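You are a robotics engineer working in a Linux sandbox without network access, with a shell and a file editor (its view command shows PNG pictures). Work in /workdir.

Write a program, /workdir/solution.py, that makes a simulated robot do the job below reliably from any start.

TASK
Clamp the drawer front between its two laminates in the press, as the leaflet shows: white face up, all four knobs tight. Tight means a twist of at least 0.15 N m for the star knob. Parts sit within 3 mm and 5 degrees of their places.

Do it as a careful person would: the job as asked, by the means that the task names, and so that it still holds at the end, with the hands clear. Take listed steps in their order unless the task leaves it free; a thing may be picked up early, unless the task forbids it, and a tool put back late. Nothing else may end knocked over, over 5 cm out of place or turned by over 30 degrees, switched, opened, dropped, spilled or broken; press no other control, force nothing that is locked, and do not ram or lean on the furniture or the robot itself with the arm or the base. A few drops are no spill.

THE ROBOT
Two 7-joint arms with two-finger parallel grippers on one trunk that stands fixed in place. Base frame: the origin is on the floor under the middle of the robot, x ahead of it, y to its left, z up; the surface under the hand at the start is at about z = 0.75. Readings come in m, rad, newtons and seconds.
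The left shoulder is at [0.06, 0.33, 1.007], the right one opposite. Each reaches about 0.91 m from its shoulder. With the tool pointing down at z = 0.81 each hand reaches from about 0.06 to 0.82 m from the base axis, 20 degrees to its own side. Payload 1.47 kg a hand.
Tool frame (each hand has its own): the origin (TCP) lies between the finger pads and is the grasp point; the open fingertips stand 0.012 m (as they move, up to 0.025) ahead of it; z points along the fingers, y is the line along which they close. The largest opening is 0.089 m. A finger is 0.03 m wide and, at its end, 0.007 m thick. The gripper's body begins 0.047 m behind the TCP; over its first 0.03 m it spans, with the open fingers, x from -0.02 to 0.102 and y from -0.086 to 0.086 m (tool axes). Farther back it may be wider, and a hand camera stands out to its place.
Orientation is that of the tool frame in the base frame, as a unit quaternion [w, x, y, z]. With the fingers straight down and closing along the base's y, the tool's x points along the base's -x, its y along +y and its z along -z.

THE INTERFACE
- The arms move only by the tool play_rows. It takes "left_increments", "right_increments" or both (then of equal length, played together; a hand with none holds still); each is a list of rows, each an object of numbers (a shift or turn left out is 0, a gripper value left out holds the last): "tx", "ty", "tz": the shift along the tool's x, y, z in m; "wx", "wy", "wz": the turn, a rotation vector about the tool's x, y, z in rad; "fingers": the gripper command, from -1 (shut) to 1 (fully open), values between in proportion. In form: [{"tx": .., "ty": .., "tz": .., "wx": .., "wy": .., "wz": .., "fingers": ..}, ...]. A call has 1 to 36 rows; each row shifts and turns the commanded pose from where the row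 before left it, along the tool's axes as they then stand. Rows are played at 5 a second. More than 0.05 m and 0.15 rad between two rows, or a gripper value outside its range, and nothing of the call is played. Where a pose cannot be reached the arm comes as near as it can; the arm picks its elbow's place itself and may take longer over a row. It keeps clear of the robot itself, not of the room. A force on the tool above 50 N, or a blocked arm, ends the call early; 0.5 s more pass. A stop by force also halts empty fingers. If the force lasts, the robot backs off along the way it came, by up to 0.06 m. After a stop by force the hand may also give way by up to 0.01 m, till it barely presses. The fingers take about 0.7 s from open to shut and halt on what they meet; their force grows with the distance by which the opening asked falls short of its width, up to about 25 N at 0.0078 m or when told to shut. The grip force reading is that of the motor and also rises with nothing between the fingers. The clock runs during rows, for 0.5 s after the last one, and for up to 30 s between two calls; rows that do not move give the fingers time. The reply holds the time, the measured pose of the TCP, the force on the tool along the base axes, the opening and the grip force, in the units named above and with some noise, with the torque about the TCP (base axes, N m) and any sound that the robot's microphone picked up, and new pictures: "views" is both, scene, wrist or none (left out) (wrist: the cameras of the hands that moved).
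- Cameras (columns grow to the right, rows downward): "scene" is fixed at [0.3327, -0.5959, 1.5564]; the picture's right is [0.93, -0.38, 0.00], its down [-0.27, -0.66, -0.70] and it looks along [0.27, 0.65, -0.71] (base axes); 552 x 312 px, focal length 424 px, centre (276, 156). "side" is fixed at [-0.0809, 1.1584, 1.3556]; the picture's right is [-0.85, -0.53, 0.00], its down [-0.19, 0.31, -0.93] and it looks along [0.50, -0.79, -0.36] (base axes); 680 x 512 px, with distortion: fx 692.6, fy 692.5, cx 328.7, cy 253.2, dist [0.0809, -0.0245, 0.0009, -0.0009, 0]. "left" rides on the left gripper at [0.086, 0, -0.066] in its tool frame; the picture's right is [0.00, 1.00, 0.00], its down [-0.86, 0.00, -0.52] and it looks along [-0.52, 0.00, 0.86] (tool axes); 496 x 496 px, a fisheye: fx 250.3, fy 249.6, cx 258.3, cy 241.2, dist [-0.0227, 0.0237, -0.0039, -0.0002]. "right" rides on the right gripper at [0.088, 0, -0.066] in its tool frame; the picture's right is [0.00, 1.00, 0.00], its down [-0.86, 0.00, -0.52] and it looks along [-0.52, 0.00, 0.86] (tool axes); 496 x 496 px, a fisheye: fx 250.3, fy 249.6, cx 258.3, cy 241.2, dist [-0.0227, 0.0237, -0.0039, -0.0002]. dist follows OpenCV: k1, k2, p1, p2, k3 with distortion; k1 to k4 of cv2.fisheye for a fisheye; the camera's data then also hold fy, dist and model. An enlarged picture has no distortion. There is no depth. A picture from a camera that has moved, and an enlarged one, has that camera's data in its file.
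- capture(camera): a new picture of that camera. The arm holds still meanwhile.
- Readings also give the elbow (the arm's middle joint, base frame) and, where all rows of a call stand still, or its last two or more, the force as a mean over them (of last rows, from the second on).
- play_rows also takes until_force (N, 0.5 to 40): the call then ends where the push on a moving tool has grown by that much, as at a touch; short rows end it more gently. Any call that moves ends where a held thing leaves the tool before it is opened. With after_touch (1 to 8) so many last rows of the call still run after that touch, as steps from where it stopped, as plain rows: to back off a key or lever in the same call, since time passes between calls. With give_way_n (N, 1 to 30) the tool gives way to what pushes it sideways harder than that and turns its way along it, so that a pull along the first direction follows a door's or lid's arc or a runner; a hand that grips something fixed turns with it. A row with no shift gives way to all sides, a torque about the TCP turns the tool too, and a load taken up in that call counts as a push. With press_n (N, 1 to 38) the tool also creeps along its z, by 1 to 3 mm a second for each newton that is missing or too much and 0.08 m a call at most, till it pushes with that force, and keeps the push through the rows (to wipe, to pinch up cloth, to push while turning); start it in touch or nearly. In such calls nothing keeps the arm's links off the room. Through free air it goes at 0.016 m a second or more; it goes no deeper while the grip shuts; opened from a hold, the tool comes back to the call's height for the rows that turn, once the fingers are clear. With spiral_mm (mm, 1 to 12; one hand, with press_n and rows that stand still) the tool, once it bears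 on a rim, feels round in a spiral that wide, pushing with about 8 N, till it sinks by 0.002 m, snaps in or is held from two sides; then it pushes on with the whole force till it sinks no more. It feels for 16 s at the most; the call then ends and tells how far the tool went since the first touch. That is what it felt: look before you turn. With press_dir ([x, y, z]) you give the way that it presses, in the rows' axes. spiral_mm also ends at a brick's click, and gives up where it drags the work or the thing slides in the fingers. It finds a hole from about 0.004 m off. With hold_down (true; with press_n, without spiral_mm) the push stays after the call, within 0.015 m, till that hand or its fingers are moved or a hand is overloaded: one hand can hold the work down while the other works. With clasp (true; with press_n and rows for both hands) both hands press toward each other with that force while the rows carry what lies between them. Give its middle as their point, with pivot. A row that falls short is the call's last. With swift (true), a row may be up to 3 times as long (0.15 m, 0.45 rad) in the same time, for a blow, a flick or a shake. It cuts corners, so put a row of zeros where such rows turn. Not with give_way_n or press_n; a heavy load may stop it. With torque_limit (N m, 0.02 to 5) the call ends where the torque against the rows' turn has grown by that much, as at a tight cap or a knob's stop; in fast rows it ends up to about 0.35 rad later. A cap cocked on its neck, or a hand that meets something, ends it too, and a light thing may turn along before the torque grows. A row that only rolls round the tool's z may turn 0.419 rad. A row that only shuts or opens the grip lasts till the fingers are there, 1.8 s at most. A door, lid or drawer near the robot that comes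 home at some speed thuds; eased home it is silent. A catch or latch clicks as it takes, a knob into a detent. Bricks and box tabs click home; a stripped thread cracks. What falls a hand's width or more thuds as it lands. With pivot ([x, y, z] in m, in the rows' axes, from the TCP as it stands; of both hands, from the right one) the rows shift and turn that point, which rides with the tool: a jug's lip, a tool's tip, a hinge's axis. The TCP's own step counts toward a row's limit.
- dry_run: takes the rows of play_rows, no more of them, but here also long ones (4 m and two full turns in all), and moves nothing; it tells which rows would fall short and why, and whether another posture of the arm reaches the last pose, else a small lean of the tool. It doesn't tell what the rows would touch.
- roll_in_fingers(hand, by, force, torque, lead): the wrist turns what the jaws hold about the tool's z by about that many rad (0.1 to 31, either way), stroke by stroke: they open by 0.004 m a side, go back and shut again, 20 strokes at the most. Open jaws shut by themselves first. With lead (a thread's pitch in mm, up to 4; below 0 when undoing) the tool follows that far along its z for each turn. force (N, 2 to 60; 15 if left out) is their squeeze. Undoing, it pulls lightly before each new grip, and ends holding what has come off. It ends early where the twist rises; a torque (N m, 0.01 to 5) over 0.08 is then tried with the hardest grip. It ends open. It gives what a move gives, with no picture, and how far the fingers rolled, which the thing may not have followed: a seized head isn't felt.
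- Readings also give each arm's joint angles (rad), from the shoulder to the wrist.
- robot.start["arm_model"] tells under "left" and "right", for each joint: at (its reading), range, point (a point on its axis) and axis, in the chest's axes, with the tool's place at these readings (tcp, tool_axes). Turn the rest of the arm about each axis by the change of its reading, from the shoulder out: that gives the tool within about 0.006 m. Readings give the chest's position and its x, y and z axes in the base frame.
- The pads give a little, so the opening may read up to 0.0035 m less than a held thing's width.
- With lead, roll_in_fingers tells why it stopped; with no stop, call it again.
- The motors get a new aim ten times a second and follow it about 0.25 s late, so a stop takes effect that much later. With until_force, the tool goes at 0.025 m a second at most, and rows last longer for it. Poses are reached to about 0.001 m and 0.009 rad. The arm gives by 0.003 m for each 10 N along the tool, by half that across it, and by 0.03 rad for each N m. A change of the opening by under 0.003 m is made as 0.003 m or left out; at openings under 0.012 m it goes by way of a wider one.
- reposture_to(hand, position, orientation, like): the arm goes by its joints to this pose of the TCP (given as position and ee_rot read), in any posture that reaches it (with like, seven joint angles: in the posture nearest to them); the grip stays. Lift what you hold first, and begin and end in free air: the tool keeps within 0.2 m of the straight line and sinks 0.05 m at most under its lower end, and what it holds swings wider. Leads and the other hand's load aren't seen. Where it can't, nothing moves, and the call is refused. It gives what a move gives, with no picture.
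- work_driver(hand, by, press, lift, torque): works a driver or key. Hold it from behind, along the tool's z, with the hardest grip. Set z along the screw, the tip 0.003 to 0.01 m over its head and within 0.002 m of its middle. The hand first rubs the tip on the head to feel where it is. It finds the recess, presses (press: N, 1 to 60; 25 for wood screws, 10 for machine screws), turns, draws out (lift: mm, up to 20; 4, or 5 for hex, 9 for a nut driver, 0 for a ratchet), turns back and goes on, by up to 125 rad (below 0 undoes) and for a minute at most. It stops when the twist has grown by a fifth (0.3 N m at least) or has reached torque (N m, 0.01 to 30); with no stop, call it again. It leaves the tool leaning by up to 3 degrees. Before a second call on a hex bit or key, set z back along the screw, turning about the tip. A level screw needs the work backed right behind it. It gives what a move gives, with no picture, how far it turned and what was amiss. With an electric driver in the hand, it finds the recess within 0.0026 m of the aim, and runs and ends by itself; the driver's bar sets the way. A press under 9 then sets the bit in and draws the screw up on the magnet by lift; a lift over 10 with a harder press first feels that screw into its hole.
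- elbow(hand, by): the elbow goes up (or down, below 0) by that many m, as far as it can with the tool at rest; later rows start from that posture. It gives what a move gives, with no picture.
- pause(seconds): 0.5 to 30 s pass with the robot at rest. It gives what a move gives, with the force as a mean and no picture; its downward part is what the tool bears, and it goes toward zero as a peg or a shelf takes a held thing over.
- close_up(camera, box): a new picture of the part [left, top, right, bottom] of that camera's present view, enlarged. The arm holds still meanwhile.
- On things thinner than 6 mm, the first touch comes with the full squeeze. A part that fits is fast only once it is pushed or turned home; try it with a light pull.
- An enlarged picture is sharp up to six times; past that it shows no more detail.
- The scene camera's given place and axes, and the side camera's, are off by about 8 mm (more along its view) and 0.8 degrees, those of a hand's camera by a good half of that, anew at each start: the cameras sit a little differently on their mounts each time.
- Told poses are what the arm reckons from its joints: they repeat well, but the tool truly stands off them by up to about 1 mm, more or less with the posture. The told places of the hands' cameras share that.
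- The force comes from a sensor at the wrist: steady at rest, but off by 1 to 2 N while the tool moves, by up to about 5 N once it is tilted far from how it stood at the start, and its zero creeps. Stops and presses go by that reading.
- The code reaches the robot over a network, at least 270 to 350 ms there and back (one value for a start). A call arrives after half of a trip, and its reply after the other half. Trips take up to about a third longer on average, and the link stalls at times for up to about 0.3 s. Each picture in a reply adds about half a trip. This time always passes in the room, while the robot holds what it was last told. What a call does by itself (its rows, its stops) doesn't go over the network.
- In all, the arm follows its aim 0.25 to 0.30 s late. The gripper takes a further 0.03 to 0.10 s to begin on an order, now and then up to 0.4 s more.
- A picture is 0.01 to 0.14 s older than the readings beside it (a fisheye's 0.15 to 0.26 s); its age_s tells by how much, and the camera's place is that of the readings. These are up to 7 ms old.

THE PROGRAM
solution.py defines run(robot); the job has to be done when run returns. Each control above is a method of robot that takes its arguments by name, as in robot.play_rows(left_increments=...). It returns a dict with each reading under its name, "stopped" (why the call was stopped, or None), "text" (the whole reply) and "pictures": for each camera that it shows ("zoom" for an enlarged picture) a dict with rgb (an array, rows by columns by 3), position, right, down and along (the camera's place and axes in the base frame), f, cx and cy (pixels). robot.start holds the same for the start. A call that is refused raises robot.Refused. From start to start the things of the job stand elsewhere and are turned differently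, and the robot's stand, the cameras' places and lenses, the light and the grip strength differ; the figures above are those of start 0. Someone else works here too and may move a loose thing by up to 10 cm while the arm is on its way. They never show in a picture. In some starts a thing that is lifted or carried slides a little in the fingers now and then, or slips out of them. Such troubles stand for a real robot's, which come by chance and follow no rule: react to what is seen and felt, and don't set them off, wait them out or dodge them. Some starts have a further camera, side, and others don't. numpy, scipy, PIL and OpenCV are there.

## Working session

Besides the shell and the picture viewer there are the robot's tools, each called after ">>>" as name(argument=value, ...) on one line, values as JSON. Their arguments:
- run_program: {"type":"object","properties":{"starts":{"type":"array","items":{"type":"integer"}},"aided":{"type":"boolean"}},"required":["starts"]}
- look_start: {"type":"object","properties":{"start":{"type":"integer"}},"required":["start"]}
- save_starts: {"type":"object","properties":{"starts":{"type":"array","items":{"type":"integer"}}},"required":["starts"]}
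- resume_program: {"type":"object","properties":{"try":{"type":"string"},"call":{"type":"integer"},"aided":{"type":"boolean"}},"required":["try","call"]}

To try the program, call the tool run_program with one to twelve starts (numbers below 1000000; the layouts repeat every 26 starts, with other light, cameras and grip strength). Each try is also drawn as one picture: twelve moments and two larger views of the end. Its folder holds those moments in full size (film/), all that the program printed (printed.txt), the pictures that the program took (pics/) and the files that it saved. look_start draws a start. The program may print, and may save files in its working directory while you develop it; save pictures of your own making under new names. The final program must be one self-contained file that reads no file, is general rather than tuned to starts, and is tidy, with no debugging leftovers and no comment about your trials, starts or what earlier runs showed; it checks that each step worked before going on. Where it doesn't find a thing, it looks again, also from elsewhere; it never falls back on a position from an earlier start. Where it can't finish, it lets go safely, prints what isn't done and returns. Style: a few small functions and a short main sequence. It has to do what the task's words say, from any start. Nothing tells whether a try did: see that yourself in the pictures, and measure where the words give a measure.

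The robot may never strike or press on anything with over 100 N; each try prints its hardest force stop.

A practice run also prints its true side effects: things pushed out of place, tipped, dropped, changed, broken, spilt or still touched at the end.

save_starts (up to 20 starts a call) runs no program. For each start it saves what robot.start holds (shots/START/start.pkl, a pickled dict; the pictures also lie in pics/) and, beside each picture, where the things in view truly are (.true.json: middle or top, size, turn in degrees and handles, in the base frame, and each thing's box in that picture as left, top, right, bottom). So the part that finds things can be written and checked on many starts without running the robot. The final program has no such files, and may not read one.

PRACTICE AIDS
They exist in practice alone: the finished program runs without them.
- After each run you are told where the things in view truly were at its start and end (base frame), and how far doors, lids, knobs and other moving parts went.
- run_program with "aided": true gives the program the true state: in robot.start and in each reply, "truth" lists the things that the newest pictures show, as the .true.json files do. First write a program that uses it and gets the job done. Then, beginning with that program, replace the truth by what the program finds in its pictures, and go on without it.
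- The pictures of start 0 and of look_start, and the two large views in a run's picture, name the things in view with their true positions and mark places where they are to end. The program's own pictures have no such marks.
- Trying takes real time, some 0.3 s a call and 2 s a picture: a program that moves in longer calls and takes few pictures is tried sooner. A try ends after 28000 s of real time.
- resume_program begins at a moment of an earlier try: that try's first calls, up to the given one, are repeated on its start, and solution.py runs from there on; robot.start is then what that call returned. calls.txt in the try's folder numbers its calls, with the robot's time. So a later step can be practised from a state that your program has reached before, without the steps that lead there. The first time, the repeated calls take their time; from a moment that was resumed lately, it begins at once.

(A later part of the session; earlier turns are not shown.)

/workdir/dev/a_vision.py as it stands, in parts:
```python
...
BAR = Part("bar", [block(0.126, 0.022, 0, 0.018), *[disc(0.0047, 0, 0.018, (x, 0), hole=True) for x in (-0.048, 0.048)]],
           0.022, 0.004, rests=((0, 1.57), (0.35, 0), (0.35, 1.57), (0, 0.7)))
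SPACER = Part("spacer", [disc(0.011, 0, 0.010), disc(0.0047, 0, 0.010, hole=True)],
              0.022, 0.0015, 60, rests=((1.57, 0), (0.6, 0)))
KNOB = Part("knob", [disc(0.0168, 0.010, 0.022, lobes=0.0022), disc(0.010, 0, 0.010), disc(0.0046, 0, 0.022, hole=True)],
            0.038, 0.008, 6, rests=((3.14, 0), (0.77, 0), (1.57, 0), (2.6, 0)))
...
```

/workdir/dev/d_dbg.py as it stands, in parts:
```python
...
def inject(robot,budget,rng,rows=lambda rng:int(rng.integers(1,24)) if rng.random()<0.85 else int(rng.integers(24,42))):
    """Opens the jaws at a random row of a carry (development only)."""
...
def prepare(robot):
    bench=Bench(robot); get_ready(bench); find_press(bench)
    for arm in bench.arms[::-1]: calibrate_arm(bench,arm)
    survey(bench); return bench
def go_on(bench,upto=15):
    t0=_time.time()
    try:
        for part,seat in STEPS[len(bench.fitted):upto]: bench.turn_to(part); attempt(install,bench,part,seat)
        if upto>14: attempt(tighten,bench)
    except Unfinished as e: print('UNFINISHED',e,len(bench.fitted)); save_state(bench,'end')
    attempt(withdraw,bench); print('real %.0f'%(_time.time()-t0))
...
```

```bash
cd /workdir && cat dev/c_job.py
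```

```text
# ---------------------------------------------------------------- finding things

class Bench:
    """The arms, and what is known of the press and the parts."""

    def __init__(self, robot):
        self.arms = [Arm(robot, "left"), Arm(robot, "right")]
        self.press = None
        self.loose = []
        self.fitted = []    # their poses are in the press's frame
        self.trail = None   # where the part that is due was last known to be
        self.tried = []     # the tool's poses at the picks of that part
        self.lost = {}      # how many things of each part the last hunt didn't find

    def use(self, arm):
        for other in self.arms:
            if other is not arm:
                other.park()
        return arm

    def nearest_arm(self, point):
        return self.use(min(self.arms, key=lambda arm: norm((point - arm.shoulder)[:2]) + 0.03 * arm.parked))

    def settled(self):
        """The things that stay where they are."""
        return [Thing(FIXTURES, self.press)] + [Thing(thing.part, self.press @ thing.pose) for thing in self.fitted]

    def around(self, but=None):
        """What the hand must keep off; the room under a fitted knob can't be entered from above."""
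        shafts = [Thing(KNOB, raised(t.pose, z)) for t in self.settled() if t.part is KNOB for z in (-0.02, -0.04)]
        return Surroundings([t for t in self.settled() + shafts + self.loose if t is not but], moved(self.press, KEEP_OFF))

    def at_hand(self, part):
        return [thing for thing in self.loose if thing.part is part]

    def missing(self, part):
        return sum(kind is part for kind, _ in STEPS[len(self.fitted):]) - len(self.at_hand(part))

    def forget(self, thing):
        self.loose.remove(thing)
        self.trail = thing.middle()

    def turn_to(self, part):
        self.trail, self.tried = np.mean([thing.middle() for thing in self.at_hand(part)] or tiles(self), axis=0), []

    def may_lie(self, thing):
        """Whether there is something to lie on at the thing's place and height."""
        x, y, _ = moved(inv(self.press), thing.pose[:3, 3])
        on_board, in_press = -0.12 < x < 0.37 and abs(y) < 0.37, abs(x) < 0.07 and abs(y) < 0.105
        return on_board == (thing.pose[2, 3] > TABLE + 0.005) and not in_press


def find_press(bench):
    for x, y in product((0.60, 0.48, 0.72), (0.12, 0.30, -0.06, -0.24, 0.48, -0.42)):
        point = np.array([x, y, BOARD])
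        arm = bench.nearest_arm(point)
        arm.overlook(point, 0.33)
        bench.press = spot_press(arm.look_round(point, 0.23), point, 0.14)
        if bench.press is not None:
            return
    raise Unfinished("the press wasn't found")


def calibrate_arm(bench, arm):
    """Finds how the hand's camera sits, by looking at the press from several places and turns of the hand."""
    sightings = []
    for swing, y in ((2.1, 0), (1.1, 0), (0, 0.06), (0, -0.06), (-1.1, 0), (-2.1, 0), (-1.6, 0), (-0.5, 0), (0.5, 0), (1.6, 0)):
        bench.use(arm).overlook(moved(bench.press, [0, y, 0]), 0.26, swing)
        view = arm.look(moved(bench.press, PRESS.points), 0.02)
        seen = spot_press(view, bench.press[:3, 3], 0.04)
        if seen is not None:
            sightings.append((view, seen))
        if len(sightings) == 6:
            break
    if len(sightings) < 3:
        raise Unfinished(f"the {arm.side} camera doesn't make out the press")
    arm.mount, bench.press, _ = calibrate(sightings)


def tiles(bench):
    return [moved(bench.press, [x, y, 0]) for k, y in enumerate((0.28, 0.12, -0.06, -0.22, -0.37))
            for x in (-0.11, 0.01, 0.13)[::(-1) ** k]]


def glance(bench, parts, point):
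    """Things of those parts that lie flat on their usual ground round a point, as one look from above shows them."""
    arm = bench.nearest_arm(point)
    arm.overlook(point, 0.27)
    view = arm.look_round(np.r_[point[:2], BOARD], 0.16)
    found = [thing for part in parts for z in LEVELS[part]
             for thing in detect(view, part, np.r_[point[:2], z], 0.16, 6, bench.settled())]
    return distinct([thing for thing in found if bench.may_lie(thing) and view.shows(thing.points()).mean() > 0.9])


def views_round(bench, point, swings, span):
    """Views of a point on a slant, with the hand at each of those turns."""
    arm, views = bench.nearest_arm(point), []
    for swing in swings:
        arm.overlook(point, 0.26, swing * arm.sign, 0.12 if abs(swing) > 0.5 else 0.0)
        views.append(arm.look_round(point, span))
    return views


def scrutinize(bench, parts, point):
    """Things of those parts round a point, in any pose and on any ground."""
    views = views_round(bench, np.r_[point[:2], BOARD + 0.02], (0, 1.7, -2.2), 0.14)
    return [thing for part in parts for thing in locate(views, part, point, 0.12, bench.settled())]


def verified(bench, guess):
    """A guessed thing as fresh views from three sides show it, or None."""
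    part, others = guess.part, bench.settled()
    views = views_round(bench, guess.middle(), (-1.0, 0.9, 2.6), part.radius + 0.02)
    thing = fit(views, part, guess.pose, ADRIFT, 0.003, others)
    if clarity(views, thing, others) < (0.33 if part.round else 0.45) or not plausible(thing, views[0], others):
        return None
    if thing.pose[2, 2] < 0 and part is not KNOB:
        thing.pose = thing.pose @ frame(z=part.height, roll=np.pi)
    if norm(thing.pose[2, :2]) * part.radius < 0.0012 and thing.pose[2, 2] > 0:
        x, y, z = thing.pose[:3, 3]
        z = next((level for level in (TABLE, BOARD, RISERS) if abs(level - z) < 0.002), z)
        thing.pose = frame(x, y, z, heading(thing.pose[:, 0]))
    return thing


def hunt(bench, part, seat):
    """Looks ever farther afield and ever more closely till all things of a part are found."""
    def in_seat(*_):
        return [Thing(part, bench.press @ seat)] if norm((bench.trail - bench.press[:3, 3])[:2]) < 0.15 else []

    places = sorted(tiles(bench), key=lambda point: norm(point - bench.trail))
    for search, point in [*product((in_seat, glance, scrutinize), [bench.trail]), *product((glance, scrutinize), places)]:
        guessed = search(bench, [part], point) if bench.missing(part) > 0 else []
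        for guess in [g for g in guessed if not any(t.holds_middle_of(g) for t in bench.at_hand(part))][:3]:
            thing = verified(bench, guess) if bench.missing(part) > 0 else None
            if thing:
                bench.loose = distinct(bench.loose + [thing])
    bench.lost[part] = bench.missing(part)


def survey(bench):
    """Finds all the parts before any is touched."""
    for point in tiles(bench):
        bench.loose = distinct(bench.loose + glance(bench, LEVELS, point))
    for part, seat in dict(STEPS).items():
        bench.turn_to(part)
        hunt(bench, part, seat)


# ---------------------------------------------------------------- planning

# Swing, lean and roll of a hand that tips a thing; each keeps the wrist bent.
TIPPINGS = [(1.5, 0.8, 0), (-1.5, 0.8, 0), (0, -0.55, 0), (0, 0, 0.9), (0, 0, -0.9)]


@dataclass
class Plan:
    arm: Arm
    thing: Thing
    grasp: np.ndarray
    direct: bool    # whether the grasp also serves for fitting the thing
    roomy: bool
    merit: float


def free_spots(bench, thing):
    """Where a thing can be left and taken up again: a slab on risers, anything thick on the table before the board."""
    spots = [frame(x, y, RISERS - BOARD) for x, y in RISER_PLACES if thing.part in COLOURS]
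    spots += [frame(-0.175, y, TABLE - BOARD, np.pi / 2) for y in (-0.05, 0.03, 0.11, -0.13) if thing.part.tips > 0]
    return [bench.press @ spot for spot in spots if not any(
        Thing(thing.part, bench.press @ spot).cuts(other, -0.01) for other in bench.loose if other is not thing)]


def way_to_leave(around, arm, part, grasp, spots):
    """The best (merit, tool's pose) for putting a part down: upright, or else tipped so that it falls upright."""
    options, opening = [(-1.0, None)], width_of(part, grasp) + GAP
    for spot in spots:
        merit, turn = around.best_spin(arm, Thing(part, spot), grasp)
        options.append((merit + 6 * (merit > 0), spot @ turn @ grasp))
    if max(merit for merit, _ in options) < 0:
        for spot, (swing, lean, roll) in product(spots, TIPPINGS):
            tool = tool_at(0, 0, 0, heading(spot[:3, 3] - arm.shoulder) + swing, lean) @ frame(roll=roll)
            held = Thing(part, tool @ inv(grasp))
            lowest = min(held.points()[:, 2].min(), hand_corners(tool, opening)[:, 2].min() - 0.001)
            tool[:3, 3] = spot[:3, 3] - [*held.middle()[:2], lowest]
            merit, upright = around.merit(arm, tool, opening), held.pose[2, 2] if part is KNOB else abs(held.pose[2, 2])
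            options.append((0.2 * merit + 2 * (1 + upright) * (merit > 0), tool))
    return max(options, key=lambda option: option[0])


def plans_for(bench, thing, seat, odd):
    """Ways to take a thing: by its usual grasps, or by odd ones."""
    part, around, spots = thing.part, bench.around(but=thing), free_spots(bench, thing)
    takings = []
    for arm, grasp in product(bench.arms, odd_grasps(thing) if odd else [grasp_of(part, *style) for style in STYLES]):
        width = width_of(part, grasp)
        merit, turn = (around.merit(arm, thing.pose @ grasp, width + GAP), frame()) if odd else around.best_spin(arm, thing, grasp)
        tool = thing.pose @ turn @ grasp
        tries = sum(abs(tool - earlier)[:3].max() < 0.1 and apart(tool, earlier) < 0.005 for earlier in bench.tried)
        if merit > 0 and tries < 2 and around.room(tool, width - 0.002) > 0:
            x, _, z = moved(inv(tool), thing.middle())
            takings.append((merit - 0.8 * tries - 15 * abs(x) - 40 * odd * z, arm, turn @ grasp))
    for taking, arm, grasp in sorted(takings, key=lambda option: -option[0])[:40]:
        fitting = around.best_spin(arm, Thing(part, bench.press @ seat), grasp)[0]
        leaving = fitting if fitting > 0 else way_to_leave(around, arm, part, grasp, spots)[0]
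        if leaving > 0:
            roomy = around.room(thing.pose @ grasp, width_of(part, grasp) + GAP) > 0.004
            yield Plan(arm, thing, grasp, fitting > 0, roomy, taking + leaving)


def best_plan(bench, thing, seat):
    def rank(plan):
        return plan.roomy, plan.direct, plan.merit

    plans = list(plans_for(bench, thing, seat, odd=False))
    if not any(plan.roomy for plan in plans):
        plans += plans_for(bench, thing, seat, odd=True)
    return max(plans, key=rank, default=None)


def choose(bench, part, seat):
    """The plan to go on with, if any. Awkward things go first, as the press gets ever more in their way."""
    plans = filter(None, [best_plan(bench, thing, seat) for thing in bench.at_hand(part)])
    return max(plans, key=lambda plan: (plan.roomy, plan.direct, plan.merit * (-1) ** plan.roomy), default=None)


# ---------------------------------------------------------------- moving things

SLIDES = (0.0, 0.006, 0.009, 0.012)     # one view can't tell a shorter slide from a shift sideways


def look_again(bench, arm, thing):
    """Renews a thing's pose from just above it."""
    part, view = thing.part, arm.look(thing.points(), 0.025)
    if thing.pose[2, 2] > 0.999:
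        found = detect(view, part, thing.pose[:3, 3], 0.02, 3, bench.settled())
    else:
        found = [fit([view], part, thing.pose, [0.001, 0.001, 0.0003, 0.003, 0.003, 0.03], 0.002, bench.settled())]
    if not found or found[0].score < 0.4:
        bench.forget(thing)
        raise Setback(f"the {part.name} isn't where it was seen")
    period, turn = 2 * np.pi / part.ways, heading((inv(thing.pose) @ found[0].pose)[:, 0])
    thing.pose = found[0].pose @ frame(yaw=-period * round(turn / period))


def pick(bench, plan):
    arm, thing, name = plan.arm, plan.thing, plan.thing.part.name
    width = width_of(thing.part, plan.grasp)
    bench.tried.append(thing.pose @ plan.grasp)
    bench.use(arm).travel(backed(thing.pose @ plan.grasp, 0.055), width + GAP)
    look_again(bench, arm, thing)
    tool = thing.pose @ plan.grasp
    if bench.around(but=thing).merit(arm, tool, width + GAP) < 0:
        raise Setback(f"the {name} needs another grasp")
    arm.settle(backed(tool, 0.035))
    bench.forget(thing)
    arm.load = Thing(thing.part, inv(plan.grasp))
    if arm.lower(tool) > 0.002:
        raise Setback(f"the fingers met something on their way to the {name}")
    arm.jaws(width - 0.009)
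    if not arm.holds():
        raise Setback(f"the fingers didn't get the {name}")


def set_down(bench, arm):
    """Leaves the held part where it can be taken afresh."""
    part, grasp = arm.load.part, inv(arm.load.pose)
    tool = way_to_leave(bench.around(), arm, part, grasp, free_spots(bench, arm.load))[1]
    if tool is None:
        raise Unfinished(f"there is no place to put the {part.name} down")
    arm.travel(raised(tool, 0.04))
    arm.settle(raised(tool, 0.03))
    arm.lower(raised(tool, -0.003), 3)
    left = Thing(part, tool @ arm.load.pose)
    bench.trail = left.middle()
    arm.let_go()
    if left.pose[2, 2] > 0.999:
        bench.loose.append(left)


def in_hand(arm):
    """Notes how the held part really lies in the fingers; it may have slid down in them."""
    part, expected = arm.load.part, arm.tool @ arm.load.pose
    view = arm.look(moved(expected, part.points), 0.012)
    fits = [fit([view], part, raised(expected, -slide), [0.004, 0.004, 0.001, 0.02, 0.02, 0.05]) for slide in SLIDES]
    held = max(fits, key=lambda thing: thing.score - norm((thing.pose - expected)[:3, 3] * [30, 30, 10]))
    if held.score < 0.5 or not arm.holds():
        raise Setback(f"the {part.name} isn't in the hand as it was taken")
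    arm.load = Thing(part, inv(arm.tool) @ held.pose)
    return held


def sight_press(bench, arm, held, seat):
    """The press's pose as this hand sees it from where it is; judged by the one stud that a ring goes on."""
    mark = Thing(STUD, bench.press @ frame(*seat[:2, 3])) if held.part.round else Thing(LOADED_PRESS, bench.press)
    view = arm.look(mark.points(), 0.008)
    seen = fit([view], mark.part, mark.pose, [0.002, 0.002, 0.0003, 0.002, 0.002, 0.01], 0.003, [held, *bench.settled()[1:]])
    return seen.pose @ inv(mark.pose) @ bench.press if seen.score > 0.45 else bench.press


def seat_by_feel(arm, goal, entry):
    """Lowers the held part to its goal, which lies that far under the way in. Tells whether it got there."""
    part = arm.load.part
    overhang = max(0.0, -moved(inv(arm.load.pose), [0, 0, fingertip(part.width)])[2])
    for force in (5, 9, 9):
        short = arm.lower(raised(goal, -0.002), force) - 0.002
        if not arm.holds():
            raise Setback(f"the {part.name} left the fingers")
        if short > 0.55 * entry and part not in COLOURS:
            arm.feel_in()
            short = arm.tool[2, 3] - goal[2, 3]
            goal[:2, 3] = arm.tool[:2, 3]
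        if short < 0.003 + 1.3 * overhang:
            return True
    return False


def insert(bench, arm, seat):
    """Puts the held part into its seat, given in the press's frame, and lets go of it there."""
    part = arm.load.part
    seat = seat @ bench.around().best_spin(arm, Thing(part, bench.press @ seat), inv(arm.load.pose))[1]
    entry = (GUIDE_TOP if part in COLOURS else STUD_TOP) - seat[2, 3]
    hover = STUD_TOP + (0.028 if part.round else 0.018) - seat[2, 3]
    for _ in range(3):
        arm.travel(raised(bench.press @ seat @ inv(arm.load.pose), hover))
        goal = sight_press(bench, arm, in_hand(arm), seat) @ seat @ inv(arm.load.pose)
        arm.settle(raised(goal, entry + 0.004))
        if seat_by_feel(arm, goal, entry):
            bench.trail = (bench.press @ seat)[:3, 3]
            arm.let_go()
            return confirm(bench, arm, Thing(part, bench.press @ seat))
    raise Setback(f"the {part.name} doesn't go down to its seat")


def confirm(bench, arm, meant):
    """Looks at a part that was just let go of in its seat."""
    view = arm.look(meant.points(), 0.012)
    seen = fit([view], meant.part, meant.pose, [0.002, 0.002, 0.001, 0.01, 0.01, 0.1], 0.002, [Thing(PRESS, bench.press)])
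    if seen.score < 0.5 or not colour_fits(view, seen) or not seated(seen, meant.pose):
        raise Setback(f"the {meant.part.name} isn't seen in its seat")
    bench.loose.append(seen)


def seated(thing, seat):
    local = inv(seat) @ thing.pose
    square = thing.part.round or abs(local[1, 0]) < 0.05
    return square and local[2, 2] > (0.98 if thing.part.round else 0.998) and norm(local[:3, 3]) < 0.003


def free_hands(bench):
    """Puts down what a hand still holds after a setback, or opens it and draws it back."""
    for arm in bench.arms:
        if arm.load and arm.holds():
            set_down(bench, arm)
        elif arm.load:
            bench.trail = arm.tool[:3, 3]
            arm.let_go()


def install(bench, part, seat):
    """Brings a part into its seat, by way of a better place to take it from if need be."""
    for _ in range(6):
        free_hands(bench)
        if bench.missing(part) > bench.lost[part] or not bench.at_hand(part):
            hunt(bench, part, seat)
        done = [thing for thing in bench.at_hand(part) if seated(thing, bench.press @ seat)]
        if done:
            bench.loose.remove(done[0])
            return bench.fitted.append(Thing(part, seat))
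        plan = choose(bench, part, seat)
        if plan is None:
            raise Unfinished(f"no {part.name} can be taken")
        pick(bench, plan)
        if plan.direct:
            insert(bench, plan.arm, seat)
    raise Setback(f"the {part.name} isn't fitted yet")


# ---------------------------------------------------------------- tightening

SWEEP, TIGHT = 2.4, 0.33
SEATED = 0.0945     # height of a knob on the clamped stack, in the press's frame


def take_knob(bench, knob):
    """Brings an open hand down round a knob that sits on its stud, with the wrist wound back."""
    point = (bench.press @ knob.pose)[:3, 3]
    arm = bench.nearest_arm(point)
    tool = frame(*point, heading(point - arm.shoulder) + SWEEP) @ grasp_of(KNOB)
    arm.travel(raised(tool, 0.025), KNOB.width + GAP)
    arm.settle(raised(tool, 0.02))
    arm.load = Thing(KNOB, inv(grasp_of(KNOB)))
    if arm.lower(tool) > 0.003:
        raise Setback("the fingers met something on their way to a knob")
    return arm


def turn_knob(bench, knob, strokes, step, torque):
    """Turns a knob down in strokes of twelve steps till it resists with that torque. Returns the angle and the last twist."""
    arm, turned, twisted = take_knob(bench, knob), 0.0, 0.0
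    for _ in range(strokes):
        start, idle = arm.swing(arm.tool), arm.reply[arm.side + "_ft_torque"][2]
        arm.jaws(KNOB.width - 0.009)
        if not arm.holds():
            raise Setback("a knob isn't on its stud")
        free = arm.play([{"tz": 0.0024 * step}] + [{"wz": step}] * 12, torque_limit=torque)
        turned += start - arm.swing(arm.tool)
        if not free:
            arm.play([{"wz": 0.04}] * 3 + [STILL] * 3)
            twisted = arm.reply[arm.side + "_ft_torque"][2] - idle
            break
        arm.jaws(KNOB.width + GAP)
        arm.play([{"wz": -step}] * 12)
    knob.pose = frame(*knob.pose[:2, 3], max(SEATED, knob.pose[2, 3] - 0.00125 * turned / (2 * np.pi)))
    arm.let_go()
    return turned, twisted


def tighten(bench):
    """Runs the knobs down evenly, so that the bars stay level, and tightens them crosswise till none gives."""
    free_hands(bench)
    knobs = [bench.fitted[i] for i in (-4, -1, -3, -2)]
    for strokes, knob in product((7, 3), knobs):
        turn_knob(bench, knob, strokes, 2 * SWEEP / 12, 0.15)
    for _ in range(5):
        rounds = [turn_knob(bench, knob, 3, 0.08, TIGHT) for knob in knobs]
        if all(turned < 0.6 and twisted > 0.2 for turned, twisted in rounds):
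            return
    raise Unfinished("the knobs don't all hold their twist")


# ---------------------------------------------------------------- the job

def attempt(step, bench, *details):
    """Does a step, and takes it up again after each setback."""
    for _ in range(10):
        try:
            return step(bench, *details)
        except Setback as setback:
            print(f"Trying again: {setback}.")
    raise Unfinished("a step failed time and again")


def get_ready(bench):
    for arm in bench.arms:
        arm.unfold(0.3 * arm.sign)
        arm.park()


def withdraw(bench):
    free_hands(bench)
    for arm in bench.arms:
        arm.park()


def run(robot):
    bench = Bench(robot)
    try:
        attempt(get_ready, bench)
        attempt(find_press, bench)
        for arm in reversed(bench.arms):
            attempt(calibrate_arm, bench, arm)
        attempt(survey, bench)
        for part, seat in STEPS:
            bench.turn_to(part)
            attempt(install, bench, part, seat)
        attempt(tighten, bench)
        print("The press is loaded and all four knobs are tight.")
    except (Unfinished, robot.Refused) as trouble:
        left = [f"fit a {part.name}" for part, _ in STEPS[len(bench.fitted):]] + ["tighten the knobs"]
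        print(f"Stopped: {trouble}. Still to do: {', '.join(left)}.")
    try:
        attempt(withdraw, bench)
    except (Unfinished, robot.Refused) as trouble:
        print(f"The hands aren't clear: {trouble}.")
```

```bash
cd /workdir && cat dev/d_dbg.py; cat mk.sh; ls runs/027_start86; ls dev; df -h /workdir | tail -1
```

```text
# ---- DEBUG
import pickle as _pk, time as _time, sys as _sys
np.set_printoptions(precision=4,suppress=True,linewidth=200)
_n=[0]
def ps(T): return '(%.4f %.4f %.4f y%.1f p%.1f r%.1f)'%(*T[:3,3],*Rotation.from_matrix(T[:3,:3]).as_euler('ZYX',degrees=True))
TRUTH=[None]; BENCH=[None]
def spy(robot):
    cu=robot.close_up
    def f(**k):
        r=cu(**k); TRUTH[0]=r.get('truth'); return r
    robot.close_up=f
def things(tr): return tr.get('things',tr) if isinstance(tr,dict) else (tr or [])
KEY={BROWN:'brown',FRONT:'plywood',WHITE:'white',BLOCK:'red',BAR:'clamping',SPACER:'spacer',KNOB:'star'}
def vs_truth(t):
    c=[x for x in things(TRUTH[0]) if KEY[t.part] in x['name']]
    if not c: return ''
    x=min(c,key=lambda x:norm(x['centre']-t.middle()))
    return 'TRUE d%s yaw %s tilt %s'%(((t.middle()-x['centre'])*1e3).round().astype(int).tolist(),x['yaw'],x['tilt'])
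def caller(n=3): return _sys._getframe(n).f_code.co_name
_look=Arm.look
def _look2(self,points,margin):
    v=_look(self,points,margin); _n[0]+=1; v.n=_n[0]
    f=_sys._getframe(1); f=f.f_back if f.f_code.co_name=='look_round' else f
    f=f.f_back if f.f_code.co_name=='views_round' else f
    b=BENCH[0]
    _pk.dump(dict(rgb=cv2.imencode('.png',(v.image**2).round().astype(np.uint8))[1],told=v.told,mount=self.mount,tool=v.tool,opening=v.opening,focal=v.focal,centre=v.centre,side=self.side,by=f.f_code.co_name,points=np.mean(points,0),t=self.reply['t'],truth=TRUTH[0],press=b.press,fitted=[(t.part.name,t.pose) for t in b.fitted]),open('v%03d.pkl'%v.n,'wb'))
    return v
Arm.look=_look2
def wrap(owner,name,after):
    f=getattr(owner,name) if owner else globals()[name]
    def g(*a,**k):
        r=f(*a,**k); after(r,*a,**k); return r
    setattr(owner,name,g) if owner else globals().__setitem__(name,g)
wrap(Bench,'__init__',lambda r,s,robot:(BENCH.__setitem__(0,s),spy(robot)))
wrap(None,'calibrate',lambda r,s:log('cal',len(s),untwist(r[0])*1000,ps(r[1]),'%.2f'%r[2]))
_LOG=open('log.txt','w')
def log(*a): print(*a,file=_LOG,flush=True)
_print=print
def print(*a,**k):
    _print(*a,**k)
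    if 'file' not in k: log('PRINT',*a)
def now(): return 't%.0f'%max(x.reply['t'] for x in BENCH[0].arms)
def mm(T): return str((untwist(T)*[1e3,1e3,1e3,57.3,57.3,57.3]).round(1))
def _a(r,views,part,start,*a,**k):
    c=caller()
    if c in('look_again','verified','sight_press','confirm'): log('   fit',c,'v%d'%views[0].n,part.name,'%.2f'%r.score,mm(inv(start)@r.pose),ps(r.pose),vs_truth(r) if part in KEY else '')
wrap(None,'fit',_a)
def _a(r,view,part,centre,*a,**k):
    if caller()=='look_again': log('   det look_again','v%d'%view.n,part.name,['%.2f'%t.score+ps(t.pose)[:28]+vs_truth(t) for t in r[:2]])
wrap(None,'detect',_a)
def _a(r,b,parts,p):
    if len(parts)==1: log('   search',caller(),now(),'v%d'%_n[0],parts[0].name,p.round(3),['%.2f'%t.score+ps(t.pose)+vs_truth(t) for t in r[:5]])
wrap(None,'glance',_a); wrap(None,'scrutinize',_a)
_ih=in_hand
def in_hand(arm):
    e=arm.load.pose; r=_ih(arm); log('   in_hand v%d'%_n[0],r.part.name,'%.2f'%r.score,mm(inv(e)@arm.load.pose),vs_truth(r)); return r
def _a(r,b,part,seat):
    if r is None: log('NO PLAN',part.name,[ps(t.pose) for t in b.at_hand(part)]); return
    log('PLAN',now(),part.name,seat[:3,3],r.arm.side,ps(r.thing.pose),'tool',ps(r.thing.pose@r.grasp),'direct',r.direct,r.roomy,moved(inv(r.grasp),[0,0,part.height/2]).round(3))
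wrap(None,'choose',_a)
wrap(Arm,'lower',lambda r,s,g,*a:log('   lower',caller(),'left %.1f'%(r*1e3),'xy',((s.tool-g)[:2,3]*1e3).round(1),s.reply[s.side+'_force'],s.opening,(s.reply['stopped'] or '')[:60]))
wrap(Arm,'settle',lambda r,s,g:log('   settle',mm(inv(g)@s.tool),'swing %.2f spare %.3f'%(s.swing(g),s.spare(g)),s.reply[s.side+'_joint angles']))
wrap(Arm,'feel_in',lambda r,s:log('   SPIRAL',s.reply['stopped'],[l for l in s.reply['text'].split('\n') if 'since' in l]))
def _a(r,s,reply):
    ex={k:v for k,v in reply.items() if not any(k.endswith(e) for e in ('position','ee_rot','force','torque','width','angles','elbow','axes','z of')) and not k.startswith('stopped') and k not in('t','text','pictures','truth','stopped','arm_model')}
    if ex or (reply['stopped'] and 'as much as' not in reply['stopped'] and 'torque grew' not in reply['stopped']): log('   !! t%.0f'%reply['t'],s.side,ps(s.tool),s.opening,str(ex)[:300],reply['stopped'])
wrap(Arm,'note',_a)
wrap(None,'turn_knob',lambda r,b,k,*a:log('TURN',k.pose[:3,3],a,np.round(r,2),now()))
wrap(None,'set_down',lambda r,b,a:log('SETDOWN',now(),ps(a.tool)))
wrap(None,'install',lambda r,b,part,seat:(log('FITTED',len(b.fitted),part.name,now()),save_state(b,'s%d'%len(b.fitted))))
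wrap(None,'survey',lambda r,b:([log('KNOWN',t.part.name,ps(t.pose),'%.2f'%t.score) for t in sorted(b.loose,key=lambda t:t.part.name)],save_state(b,'s0')))
wrap(Arm,'unfold',lambda r,s,*a:log('   unfold',s.side,a,s.reply[s.side+'_joint angles']))
def save_state(bench,name):
    L=lambda ts:[(t.part.name,t.pose,t.score) for t in ts]
    _pk.dump(dict(press=bench.press,loose=L(bench.loose),fitted=L(bench.fitted),trail=bench.trail,lost={p.name:n for p,n in bench.lost.items()},arms=[(a.lens,a.seat,a.mount,a.parked) for a in bench.arms],t=max(a.reply['t'] for a in bench.arms)),open(name+'.pkl','wb'))
def load_state(robot,path):
    d=_pk.load(open('/workdir/runs/'+path+'.pkl','rb')); P={p.name:p for p in LEVELS}
    robot.start['pictures']={'left':d['arms'][0][0],'right':d['arms'][1][0]}
    b=Bench(robot); b.press=d['press']; b.loose,b.fitted=[[Thing(P[n],p,s) for n,p,s in d[k] if n in P] for k in('loose','fitted')]
    for a,x in zip(b.arms,d['arms']): a.lens,a.seat,a.mount,a.parked=x
    b.lost={p:d.get('lost',{}).get(p.name,0) for p in LEVELS}
    return b
def inject(robot,budget,rng,rows=lambda rng:int(rng.integers(1,24)) if rng.random()<0.85 else int(rng.integers(24,42))):
    """Opens the jaws at a random row of a carry (development only)."""
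    play=robot.play_rows; st=dict(k=None)
    def f(**k):
        side='left' if 'left_increments' in k else 'right'; R=k[side+'_increments']; arm=BENCH[0].arms[side=='right']
        if not(arm.load and arm.holds() and budget.get(arm.load.part,0)>0) or 'fingers' in R[0] or 'spiral_mm' in k or 'torque_limit' in k:
            st['k']=None; return play(**k)
        if st['k'] is None: st['k']=rows(rng); st['n']=st['k']
        if st['k']>=len(R): st['k']-=len(R); return play(**k)
        i=st['k']; R=[dict(r) for r in R[:i+3]]; R[i].update(fingers(arm.width()+0.012)); budget[arm.load.part]-=1; st['k']=None
        play(**{**k,side+'_increments':R}); r=dict(play(**{side+'_increments':[fingers(arm.width()-0.009)]}))
        tr=[(np.array(x['centre'])-BENCH[0].press[:3,3]).round(3).tolist()+[x['yaw'],x['tilt']] for c in (side,'scene') for x in things(robot.capture(camera=c).get('truth')) if KEY[arm.load.part] in x['name']]
        log('INJECT',arm.load.part.name,'row',st['n'],(np.array(r[side+'_position'])-BENCH[0].press[:3,3]).round(3),'->',tr[:4 if arm.load.part.round else 2 if arm.load.part is BAR else 1])
        r['stopped']='injected drop'; return r
    robot.play_rows=f
def prepare(robot):
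    bench=Bench(robot); get_ready(bench); find_press(bench)
    for arm in bench.arms[::-1]: calibrate_arm(bench,arm)
    survey(bench); return bench
def go_on(bench,upto=15):
    t0=_time.time()
    try:
        for part,seat in STEPS[len(bench.fitted):upto]: bench.turn_to(part); attempt(install,bench,part,seat)
        if upto>14: attempt(tighten,bench)
    except Unfinished as e: print('UNFINISHED',e,len(bench.fitted)); save_state(bench,'end')
    attempt(withdraw,bench); print('real %.0f'%(_time.time()-t0))
def auto_state(robot,runs):
    import glob
    t=robot.start['t']
    for r in runs:
        if any(abs(float(l.split()[1])-t)<0.06 for l in open('/workdir/runs/%s/calls.txt'%r) if l[:1].isdigit()):
            c=[(_pk.load(open(f,'rb'))['t'],f) for f in glob.glob('/workdir/runs/%s/s[0-9]*.pkl'%r)]
            f=max(x for x in c if x[0]<=t+0.1)[1]; log('STATE',f)
            b=load_state(robot,f[len('/workdir/runs/'):-4])
            for a in b.arms: a.parked=a.tool[2,3]>1.03 and abs(a.tool[1,3])>0.48
            return b
cat dev/a_vision.py dev/b_arm.py dev/c_job.py dev/d_dbg.py dev/${1:-e2}.py > solution.py; python3 -c "import solution"; rm -f log.txt
calls.txt
end.pkl
film
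film.png
log.txt
pics
printed.txt
s0.pkl
s1.pkl
s10.pkl
s11.pkl
s12.pkl
s13.pkl
s14.pkl
s2.pkl
s3.pkl
s4.pkl
s5.pkl
s6.pkl
s7.pkl
s8.pkl
s9.pkl
solution.py
v001.pkl
v002.pkl
v003.pkl
v004.pkl
v005.pkl
v006.pkl
v007.pkl
v008.pkl
v009.pkl
v010.pkl
v011.pkl
v012.pkl
v013.pkl
v014.pkl
v015.pkl
v016.pkl
v017.pkl
v018.pkl
v019.pkl
v020.pkl
v021.pkl
v022.pkl
v023.pkl
v024.pkl
v025.pkl
v026.pkl
v027.pkl
v028.pkl
v029.pkl
v030.pkl
v031.pkl
v032.pkl
v033.pkl
v034.pkl
v035.pkl
v036.pkl
v037.pkl
v038.pkl
v039.pkl
v040.pkl
v041.pkl
v042.pkl
v043.pkl
v044.pkl
v045.pkl
v046.pkl
v047.pkl
v048.pkl
v049.pkl
v050.pkl
v051.pkl
v052.pkl
v053.pkl
v054.pkl
v055.pkl
v056.pkl
v057.pkl
v058.pkl
v059.pkl
v060.pkl
v061.pkl
v062.pkl
v063.pkl
v064.pkl
v065.pkl
v066.pkl
v067.pkl
v068.pkl
v069.pkl
v070.pkl
v071.pkl
v072.pkl
v073.pkl
v074.pkl
v075.pkl
v076.pkl
v077.pkl
v078.pkl
v079.pkl
v080.pkl
v081.pkl
v082.pkl
v083.pkl
v084.pkl
v085.pkl
v086.pkl
v087.pkl
v088.pkl
v089.pkl
v090.pkl
v091.pkl
v092.pkl
v093.pkl
v094.pkl
v095.pkl
v096.pkl
v097.pkl
v098.pkl
v099.pkl
v100.pkl
v101.pkl
v102.pkl
v103.pkl
v104.pkl
v105.pkl
v106.pkl
v107.pkl
v108.pkl
v109.pkl
v110.pkl
v111.pkl
v112.pkl
v113.pkl
v114.pkl
v115.pkl
v116.pkl
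v117.pkl
v118.pkl
v119.pkl
v120.pkl
v121.pkl
v122.pkl
v123.pkl
v124.pkl
v125.pkl
v126.pkl
v127.pkl
v128.pkl
v129.pkl
v130.pkl
v131.pkl
v132.pkl
v133.pkl
v134.pkl
v135.pkl
v136.pkl
v137.pkl
v138.pkl
v139.pkl
v140.pkl
v141.pkl
v142.pkl
v143.pkl
v144.pkl
v145.pkl
v146.pkl
v147.pkl
v148.pkl
v149.pkl
v150.pkl
v151.pkl
v152.pkl
v153.pkl
v154.pkl
v155.pkl
v156.pkl
v157.pkl
a_vision.py
b_arm.py
ba.py
base.py
c1.py
c2.py
c_job.py
d_dbg.py
e0.py
e1.py
e10.py
e2.py
e3.py
e4.py
e5.py
e6.py
e7.py
e8.py
e9.py
ed.py
g2.py
geo.py
h1.py
ins.py
j1.py
j2.py
l1.py
l2.py
l3.py
l4.py
l5.py
lay.py
mont.py
oe.py
p1.py
p2.py
p3.py
p4.py
pl.py
rg.py
rv.py
s1.py
s2.py
sv.py
t1.py
t2.py
t3.py
t4.py
t5.py
t6.py
t7.py
t8.py
tr.py
truth.py
vt.py
/dev/vda        252G  3.9G   78G   5% /
```

>>> resume_program(try="027_start86", call=310, aided=true)

```text
start 86: the program ran to its end; ended at 1200 s after 133 calls; force stops 0; side effects: none; picture: runs/028_start86/film.png
truly, at the start (base frame, m): brown backing laminate middle [0.605, 0.275, 0.779], turned 0.0 degrees; plywood drawer front middle [0.605, 0.361, 0.785], turned 0.0 degrees; white face laminate middle [0.605, 0.447, 0.779], turned 0.0 degrees; red pressing block middle [0.605, -0.045, 0.787], turned 0.0 degrees; clamping bar middle [0.605, -0.117, 0.777], turned 0.0 degrees; clamping bar middle [0.605, -0.171, 0.777], turned 0.0 degrees; steel spacer middle [0.572, -0.276, 0.76], turned 178.0 degrees; steel spacer middle [0.715, -0.217, 0.773], turned 28.0 degrees; steel spacer middle [0.715, -0.156, 0.773], turned 123.0 degrees; steel spacer middle [0.654, -0.274, 0.76], turned -11.0 degrees; star knob middle [0.725, 0.22, 0.779], turned -90.0 degrees; star knob middle [0.725, 0.15, 0.779], turned -90.0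 degrees; star knob middle [0.725, 0.08, 0.779], turned -90.0 degrees; star knob middle [0.725, 0.01, 0.779], turned -90.0 degrees; laminate chip middle [0.39, -0.165, 0.751], turned -30.0 degrees; laminate press middle [0.595, 0.115, 0.823], turned -90.0 degrees
truly, at the end (base frame, m): brown backing laminate middle [0.596, 0.116, 0.801], turned -90.0 degrees; plywood drawer front middle [0.596, 0.115, 0.809], turned -90.0 degrees; white face laminate middle [0.595, 0.116, 0.817], turned -90.0 degrees; red pressing block middle [0.595, 0.116, 0.827], turned -90.0 degrees; clamping bar middle [0.596, 0.07, 0.845], turned 0.0 degrees; clamping bar middle [0.595, 0.16, 0.845], turned -1.0 degrees; steel spacer middle [0.644, 0.07, 0.859], turned 53.0 degrees; steel spacer middle [0.547, 0.071, 0.859], turned 68.0 degrees; steel spacer middle [0.547, 0.16, 0.859], turned 156.0 degrees; steel spacer middle [0.643, 0.16, 0.859], turned 141.0 degrees; star knob middle [0.725, 0.22, 0.779], turned -90.0 degrees; star knob middle [0.725, 0.15, 0.779], turned -90.0 degrees; star knob middle [0.725, 0.08, 0.779], turned -90.0 degrees; star knob middle [0.725, 0.01, 0.779], turned -90.0 degrees; used sanding disc middle [0.535, 0.605, 0.851], turned -90.0 degrees; grinder pad middle [0.535, 0.605, 0.844], turned to 0.0 degrees (shut 0.0, open 360.0)
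truly, parts that move: grinder pad turns from 0 (shut) to 360 (open) degrees: 0 at the start, 0 to 0 on the way, 0 at the end
Trying again: the fingers didn't get the spacer.
real 507
```

```bash
cd /workdir && grep -v settle runs/028_start86/log.txt | cut -c1-260
```

```text
STATE /workdir/runs/027_start86/s6.pkl
   !! t862 left (0.3792 0.4997 1.0392 y17.1 p0.0 r180.0) 0.0672 {'2.24 times; it has an f, cx and cy of its own': ''} None
   !! t862 right (0.5949 0.0698 0.9192 y-0.5 p-0.5 r-180.0) 0.0328 {'2.24 times; it has an f, cx and cy of its own': ''} None
PLAN t862 spacer [-0.048  0.045  0.086] right (0.7153 -0.1555 0.7680 y0.2 p0.0 r0.0) tool (0.7085 -0.1573 0.7945 y15.2 p0.0 r180.0) direct True True [0.007 0.    0.022]
   det look_again v1 spacer ['0.90(0.7146 -0.1563 0.7680 y-0.2TRUE d[0, 0, 0] yaw 123.0 tilt 0']
   lower pick left -0.8 xy [0.  0.3] [0.1, -0.2, 0.2] 0.036 
   in_hand v2 spacer 0.83 [-1.2 -0.8 -0.5  0.2 -0.8 -0. ] TRUE d[-1, -1, 0] yaw 156.0 tilt 1
   fit sight_press v3 stud 0.55 [-0.3 -1.3  0.   0.  -0.  -0. ] (0.5470 0.1597 0.7680 y0.1 p-0.0 r0.0) 
   lower seat_by_feel left 1.0 xy [-0.3  0.1] [-0.2, -0.7, 1.6] 0.0204 
   fit confirm v4 spacer 0.86 [-0.1 -0.3 -0.2 -0.   0.1  0.1] (0.5473 0.1606 0.8538 y30.2 p0.1 r-0.0) TRUE d[-1, 0, 0] yaw 157.0 tilt 0
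FITTED 7 spacer t895
PLAN t895 spacer [-0.048 -0.045  0.086] right (0.7141 -0.2162 0.7680 y-0.6 p0.0 r0.0) tool (0.7141 -0.2162 0.7945 y14.4 p0.0 r180.0) direct True True [-0.     0.     0.022]
   det look_again v5 spacer ['0.86(0.7145 -0.2172 0.7680 y0.3 TRUE d[0, 0, 0] yaw 28.0 tilt 0']
   lower pick left -0.5 xy [-0.2  0.7] [0.3, -0.3, -0.1] 0.0356 
   in_hand v6 spacer 0.82 [-1.2 -0.3 -0.4 -0.2  0.1  0. ] TRUE d[-1, -1, -1] yaw 59.0 tilt 0
   fit sight_press v7 stud 0.48 [-0.7 -1.2  0.   0.  -0.  -0. ] (0.5467 0.0698 0.7680 y0.1 p-0.0 r0.0) 
   lower seat_by_feel left 24.0 xy [-0.8 -0.1] [0.2, -0.3, -0.3] 0.0212 stopped in row 4 (right hand): the force on the tool changed
   !! t943 right (0.5458 0.0681 0.8773 y43.9 p-2.8 r-179.9) 0.0204 {'the right tool went since the first touch': [-0.0011, -0.0027, -0.0011]} None
   SPIRAL None ['the right tool went since the first touch: [-0.0011, -0.0027, -0.0011]']
   fit confirm v8 spacer 0.83 [-0.8 -2.  -0.1 -0.   0.  -0.1] (0.5477 0.0688 0.8539 y30.0 p0.0 r-0.0) TRUE d[0, 0, 0] yaw 68.0 tilt 0
FITTED 8 spacer t947
PLAN t947 spacer [0.048 0.045 0.086] right (0.6544 -0.2684 0.7607 y-135.1 p89.4 r-34.1) tool (0.6513 -0.2841 0.7777 y79.0 p0.0 r180.0) direct False True [ 0.011 -0.     0.017]
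   fit look_again v9 spacer 0.80 [ 0.   0.2  0.1 -0.5 -0.   0. ] (0.6546 -0.2686 0.7606 y-133.6 p89.3 r-33.1) TRUE d[0, 1, 1] yaw -11.0 tilt 90
   lower pick left -0.2 xy [-0.1 -0.6] [0.2, -0.4, -0.3] 0.0356 
   lower set_down left 2.6 xy [0.1 0.4] [0.4, -0.2, 0.7] 0.0204 stopped in row 11 (right hand): the force on the tool change
SETDOWN t980 (0.4031 0.2358 0.8334 y-29.5 p-45.8 r-179.6)
   search hunt t990 v10 spacer [0.42  0.226 0.775] ['0.62(0.4066 0.2347 0.7500 y0.1 p0.0 r0.0)TRUE d[1, 1, 0] yaw 133.0 tilt 180']
   fit verified v11 spacer 0.79 [-0.7  0.2  0.5  0.7  0.3  0.6] (0.4059 0.2349 0.7505 y0.7 p0.3 r0.7) TRUE d[0, 1, 0] yaw 133.0 tilt 180
PLAN t1004 spacer [0.048 0.045 0.086] left (0.4059 0.2349 0.7500 y0.7 p0.0 r0.0) tool (0.4059 0.2349 0.7765 y-14.3 p0.0 r180.0) direct True True [0.    0.    0.022]
   det look_again v14 spacer ['0.76(0.4057 0.2346 0.7500 y0.3 pTRUE d[0, 1, 0] yaw 133.0 tilt 180']
   lower pick left 0.2 xy [0.7 0.2] [0.6, -0.8, 0.5] 0.0348 
   unfold left (np.float64(-0.28176657013036704), np.float64(0.02199701172493862)) [-0.009, 0.11, 0.309, 1.733, -0.033, 1.302, 0.044]
   in_hand v15 spacer 0.84 [-1.8  0.9 -0.5 -0.3 -0.8 -0. ] TRUE d[-2, 2, -1] yaw 134.0 tilt 180
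   fit sight_press v16 stud 0.62 [-0.6 -0.1  0.  -0.  -0.  -0. ] (0.6426 0.1610 0.7680 y0.1 p-0.0 r-0.0) 
   lower seat_by_feel left 24.4 xy [-0.2  0. ] [0.7, -1.0, 0.3] 0.0212 stopped in row 4 (left hand): the force on the tool changed 
   !! t1053 left (0.6453 0.1611 0.8783 y-15.4 p0.1 r179.9) 0.0204 {'the left tool went since the first touch': [0.0002, 0.0012, -0.0012]} None
   SPIRAL None ['the left tool went since the first touch: [0.0002, 0.0012, -0.0012]']
   fit confirm v17 spacer 0.88 [-0.4  0.1 -0.3  0.   0.   0. ] (0.6428 0.1612 0.8537 y0.1 p0.0 r0.0) TRUE d[0, 1, 0] yaw 141.0 tilt 180
FITTED 9 spacer t1056
PLAN t1056 spacer [ 0.048 -0.045  0.086] right (0.5712 -0.2808 0.7606 y40.1 p89.3 r-48.0) tool (0.5710 -0.2868 0.7777 y88.1 p0.0 r180.0) direct False True [ 0.011 -0.     0.017]
   unfold right (np.float64(0.08425010142946587), np.float64(1.4527166689622408)) [-0.089, 0.108, 0.185, 1.731, -0.021, 1.306, -1.436]
   fit look_again v18 spacer 0.76 [ 0.  -0.2  0.2 -0.   0.   0. ] (0.5714 -0.2807 0.7606 y39.7 p89.3 r-48.3) TRUE d[0, 0, 1] yaw 178.0 tilt 90
   lower pick left -0.0 xy [0.7 0.2] [0.4, -0.3, 0.1] 0.0332 
   lower set_down left 2.5 xy [-0.4  0. ] [0.6, 0.0, 0.6] 0.0204 stopped in row 12 (right hand): the force on the tool change
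SETDOWN t1098 (0.4023 0.2352 0.8328 y-28.5 p-46.0 r179.6)
   search hunt t1108 v19 spacer [0.42  0.226 0.775] ['0.65(0.4027 0.2344 0.7500 y0.0 p0.0 r0.0)']
   fit verified v20 spacer 0.78 [-0.6 -0.1  0.2  2.   0.6 -0.3] (0.4021 0.2343 0.7502 y-0.3 p0.7 r2.0) 
PLAN t1122 spacer [ 0.048 -0.045  0.086] left (0.4021 0.2343 0.7500 y-0.3 p0.0 r0.0) tool (0.4021 0.2343 0.7765 y-15.3 p0.0 r180.0) direct True True [0.    0.    0.022]
   det look_again v23 spacer ['0.74(0.4020 0.2337 0.7500 y0.3 p']
   lower pick left 0.2 xy [ 0.3 -0.8] [0.7, -0.7, 0.4] 0.0348 
PRINT Trying again: the fingers didn't get the spacer.
   search hunt t1146 v24 spacer [0.402 0.233 0.777] ['0.65(0.3392 0.2039 0.7500 y-0.0 p0.0 r0.0)TRUE d[0, 1, 0] yaw 52.0 tilt 180']
   fit verified v25 spacer 0.77 [ 0.1  0.   0.3 -0.4  0.3 -0.1] (0.3394 0.2039 0.7503 y-0.1 p0.3 r-0.4) TRUE d[0, 1, 0] yaw 52.0 tilt 180
PLAN t1160 spacer [ 0.048 -0.045  0.086] left (0.3394 0.2039 0.7500 y-0.1 p0.0 r0.0) tool (0.3394 0.2039 0.7765 y-30.1 p0.0 r180.0) direct True True [0.    0.    0.022]
   det look_again v28 spacer ['0.74(0.3392 0.2037 0.7500 y-0.6 TRUE d[0, 1, 0] yaw 52.0 tilt 180']
   lower pick left 0.4 xy [-0.1 -0.1] [0.6, -0.9, 0.4] 0.0348 
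   unfold left (np.float64(-0.41752461571989985), np.float64(-0.10404433048467876)) [0.288, 0.106, 0.14, 1.733, -0.019, 1.304, -0.087]
   in_hand v29 spacer 0.91 [-0.6  0.3 -0.8 -0.4 -0.8  0. ] TRUE d[-1, 1, 0] yaw 53.0 tilt 180
   fit sight_press v30 stud 0.62 [ 0.4  0.5  0.  -0.   0.  -0. ] (0.6438 0.0716 0.7680 y0.1 p0.0 r-0.0) 
   lower seat_by_feel left 1.1 xy [ 0.2 -0.3] [-0.4, -0.4, 2.5] 0.0216 
   fit confirm v31 spacer 0.83 [ 1.   0.  -0.5  0.1  0.   0.1] (0.6444 0.0712 0.8535 y0.2 p0.0 r0.1) TRUE d[0, 1, 0] yaw 53.0 tilt 180
FITTED 10 spacer t1195
PRINT real 507
```

```bash
cd /workdir && cp -r dev dev_bak4 && cat > dev/e9.py <<'E'
def run(robot):
    rng=np.random.default_rng(int(robot.start['pictures']['left']['rgb'].sum()))
    bench=prepare(robot)
    inject(robot,{BAR:1,SPACER:2,KNOB:2},rng)
    go_on(bench,14)
E
sh mk.sh e9; rm -rf runs/025_start{1,2,3,5,6,7,9,10,11}/pics
```

```text
(no output)
```

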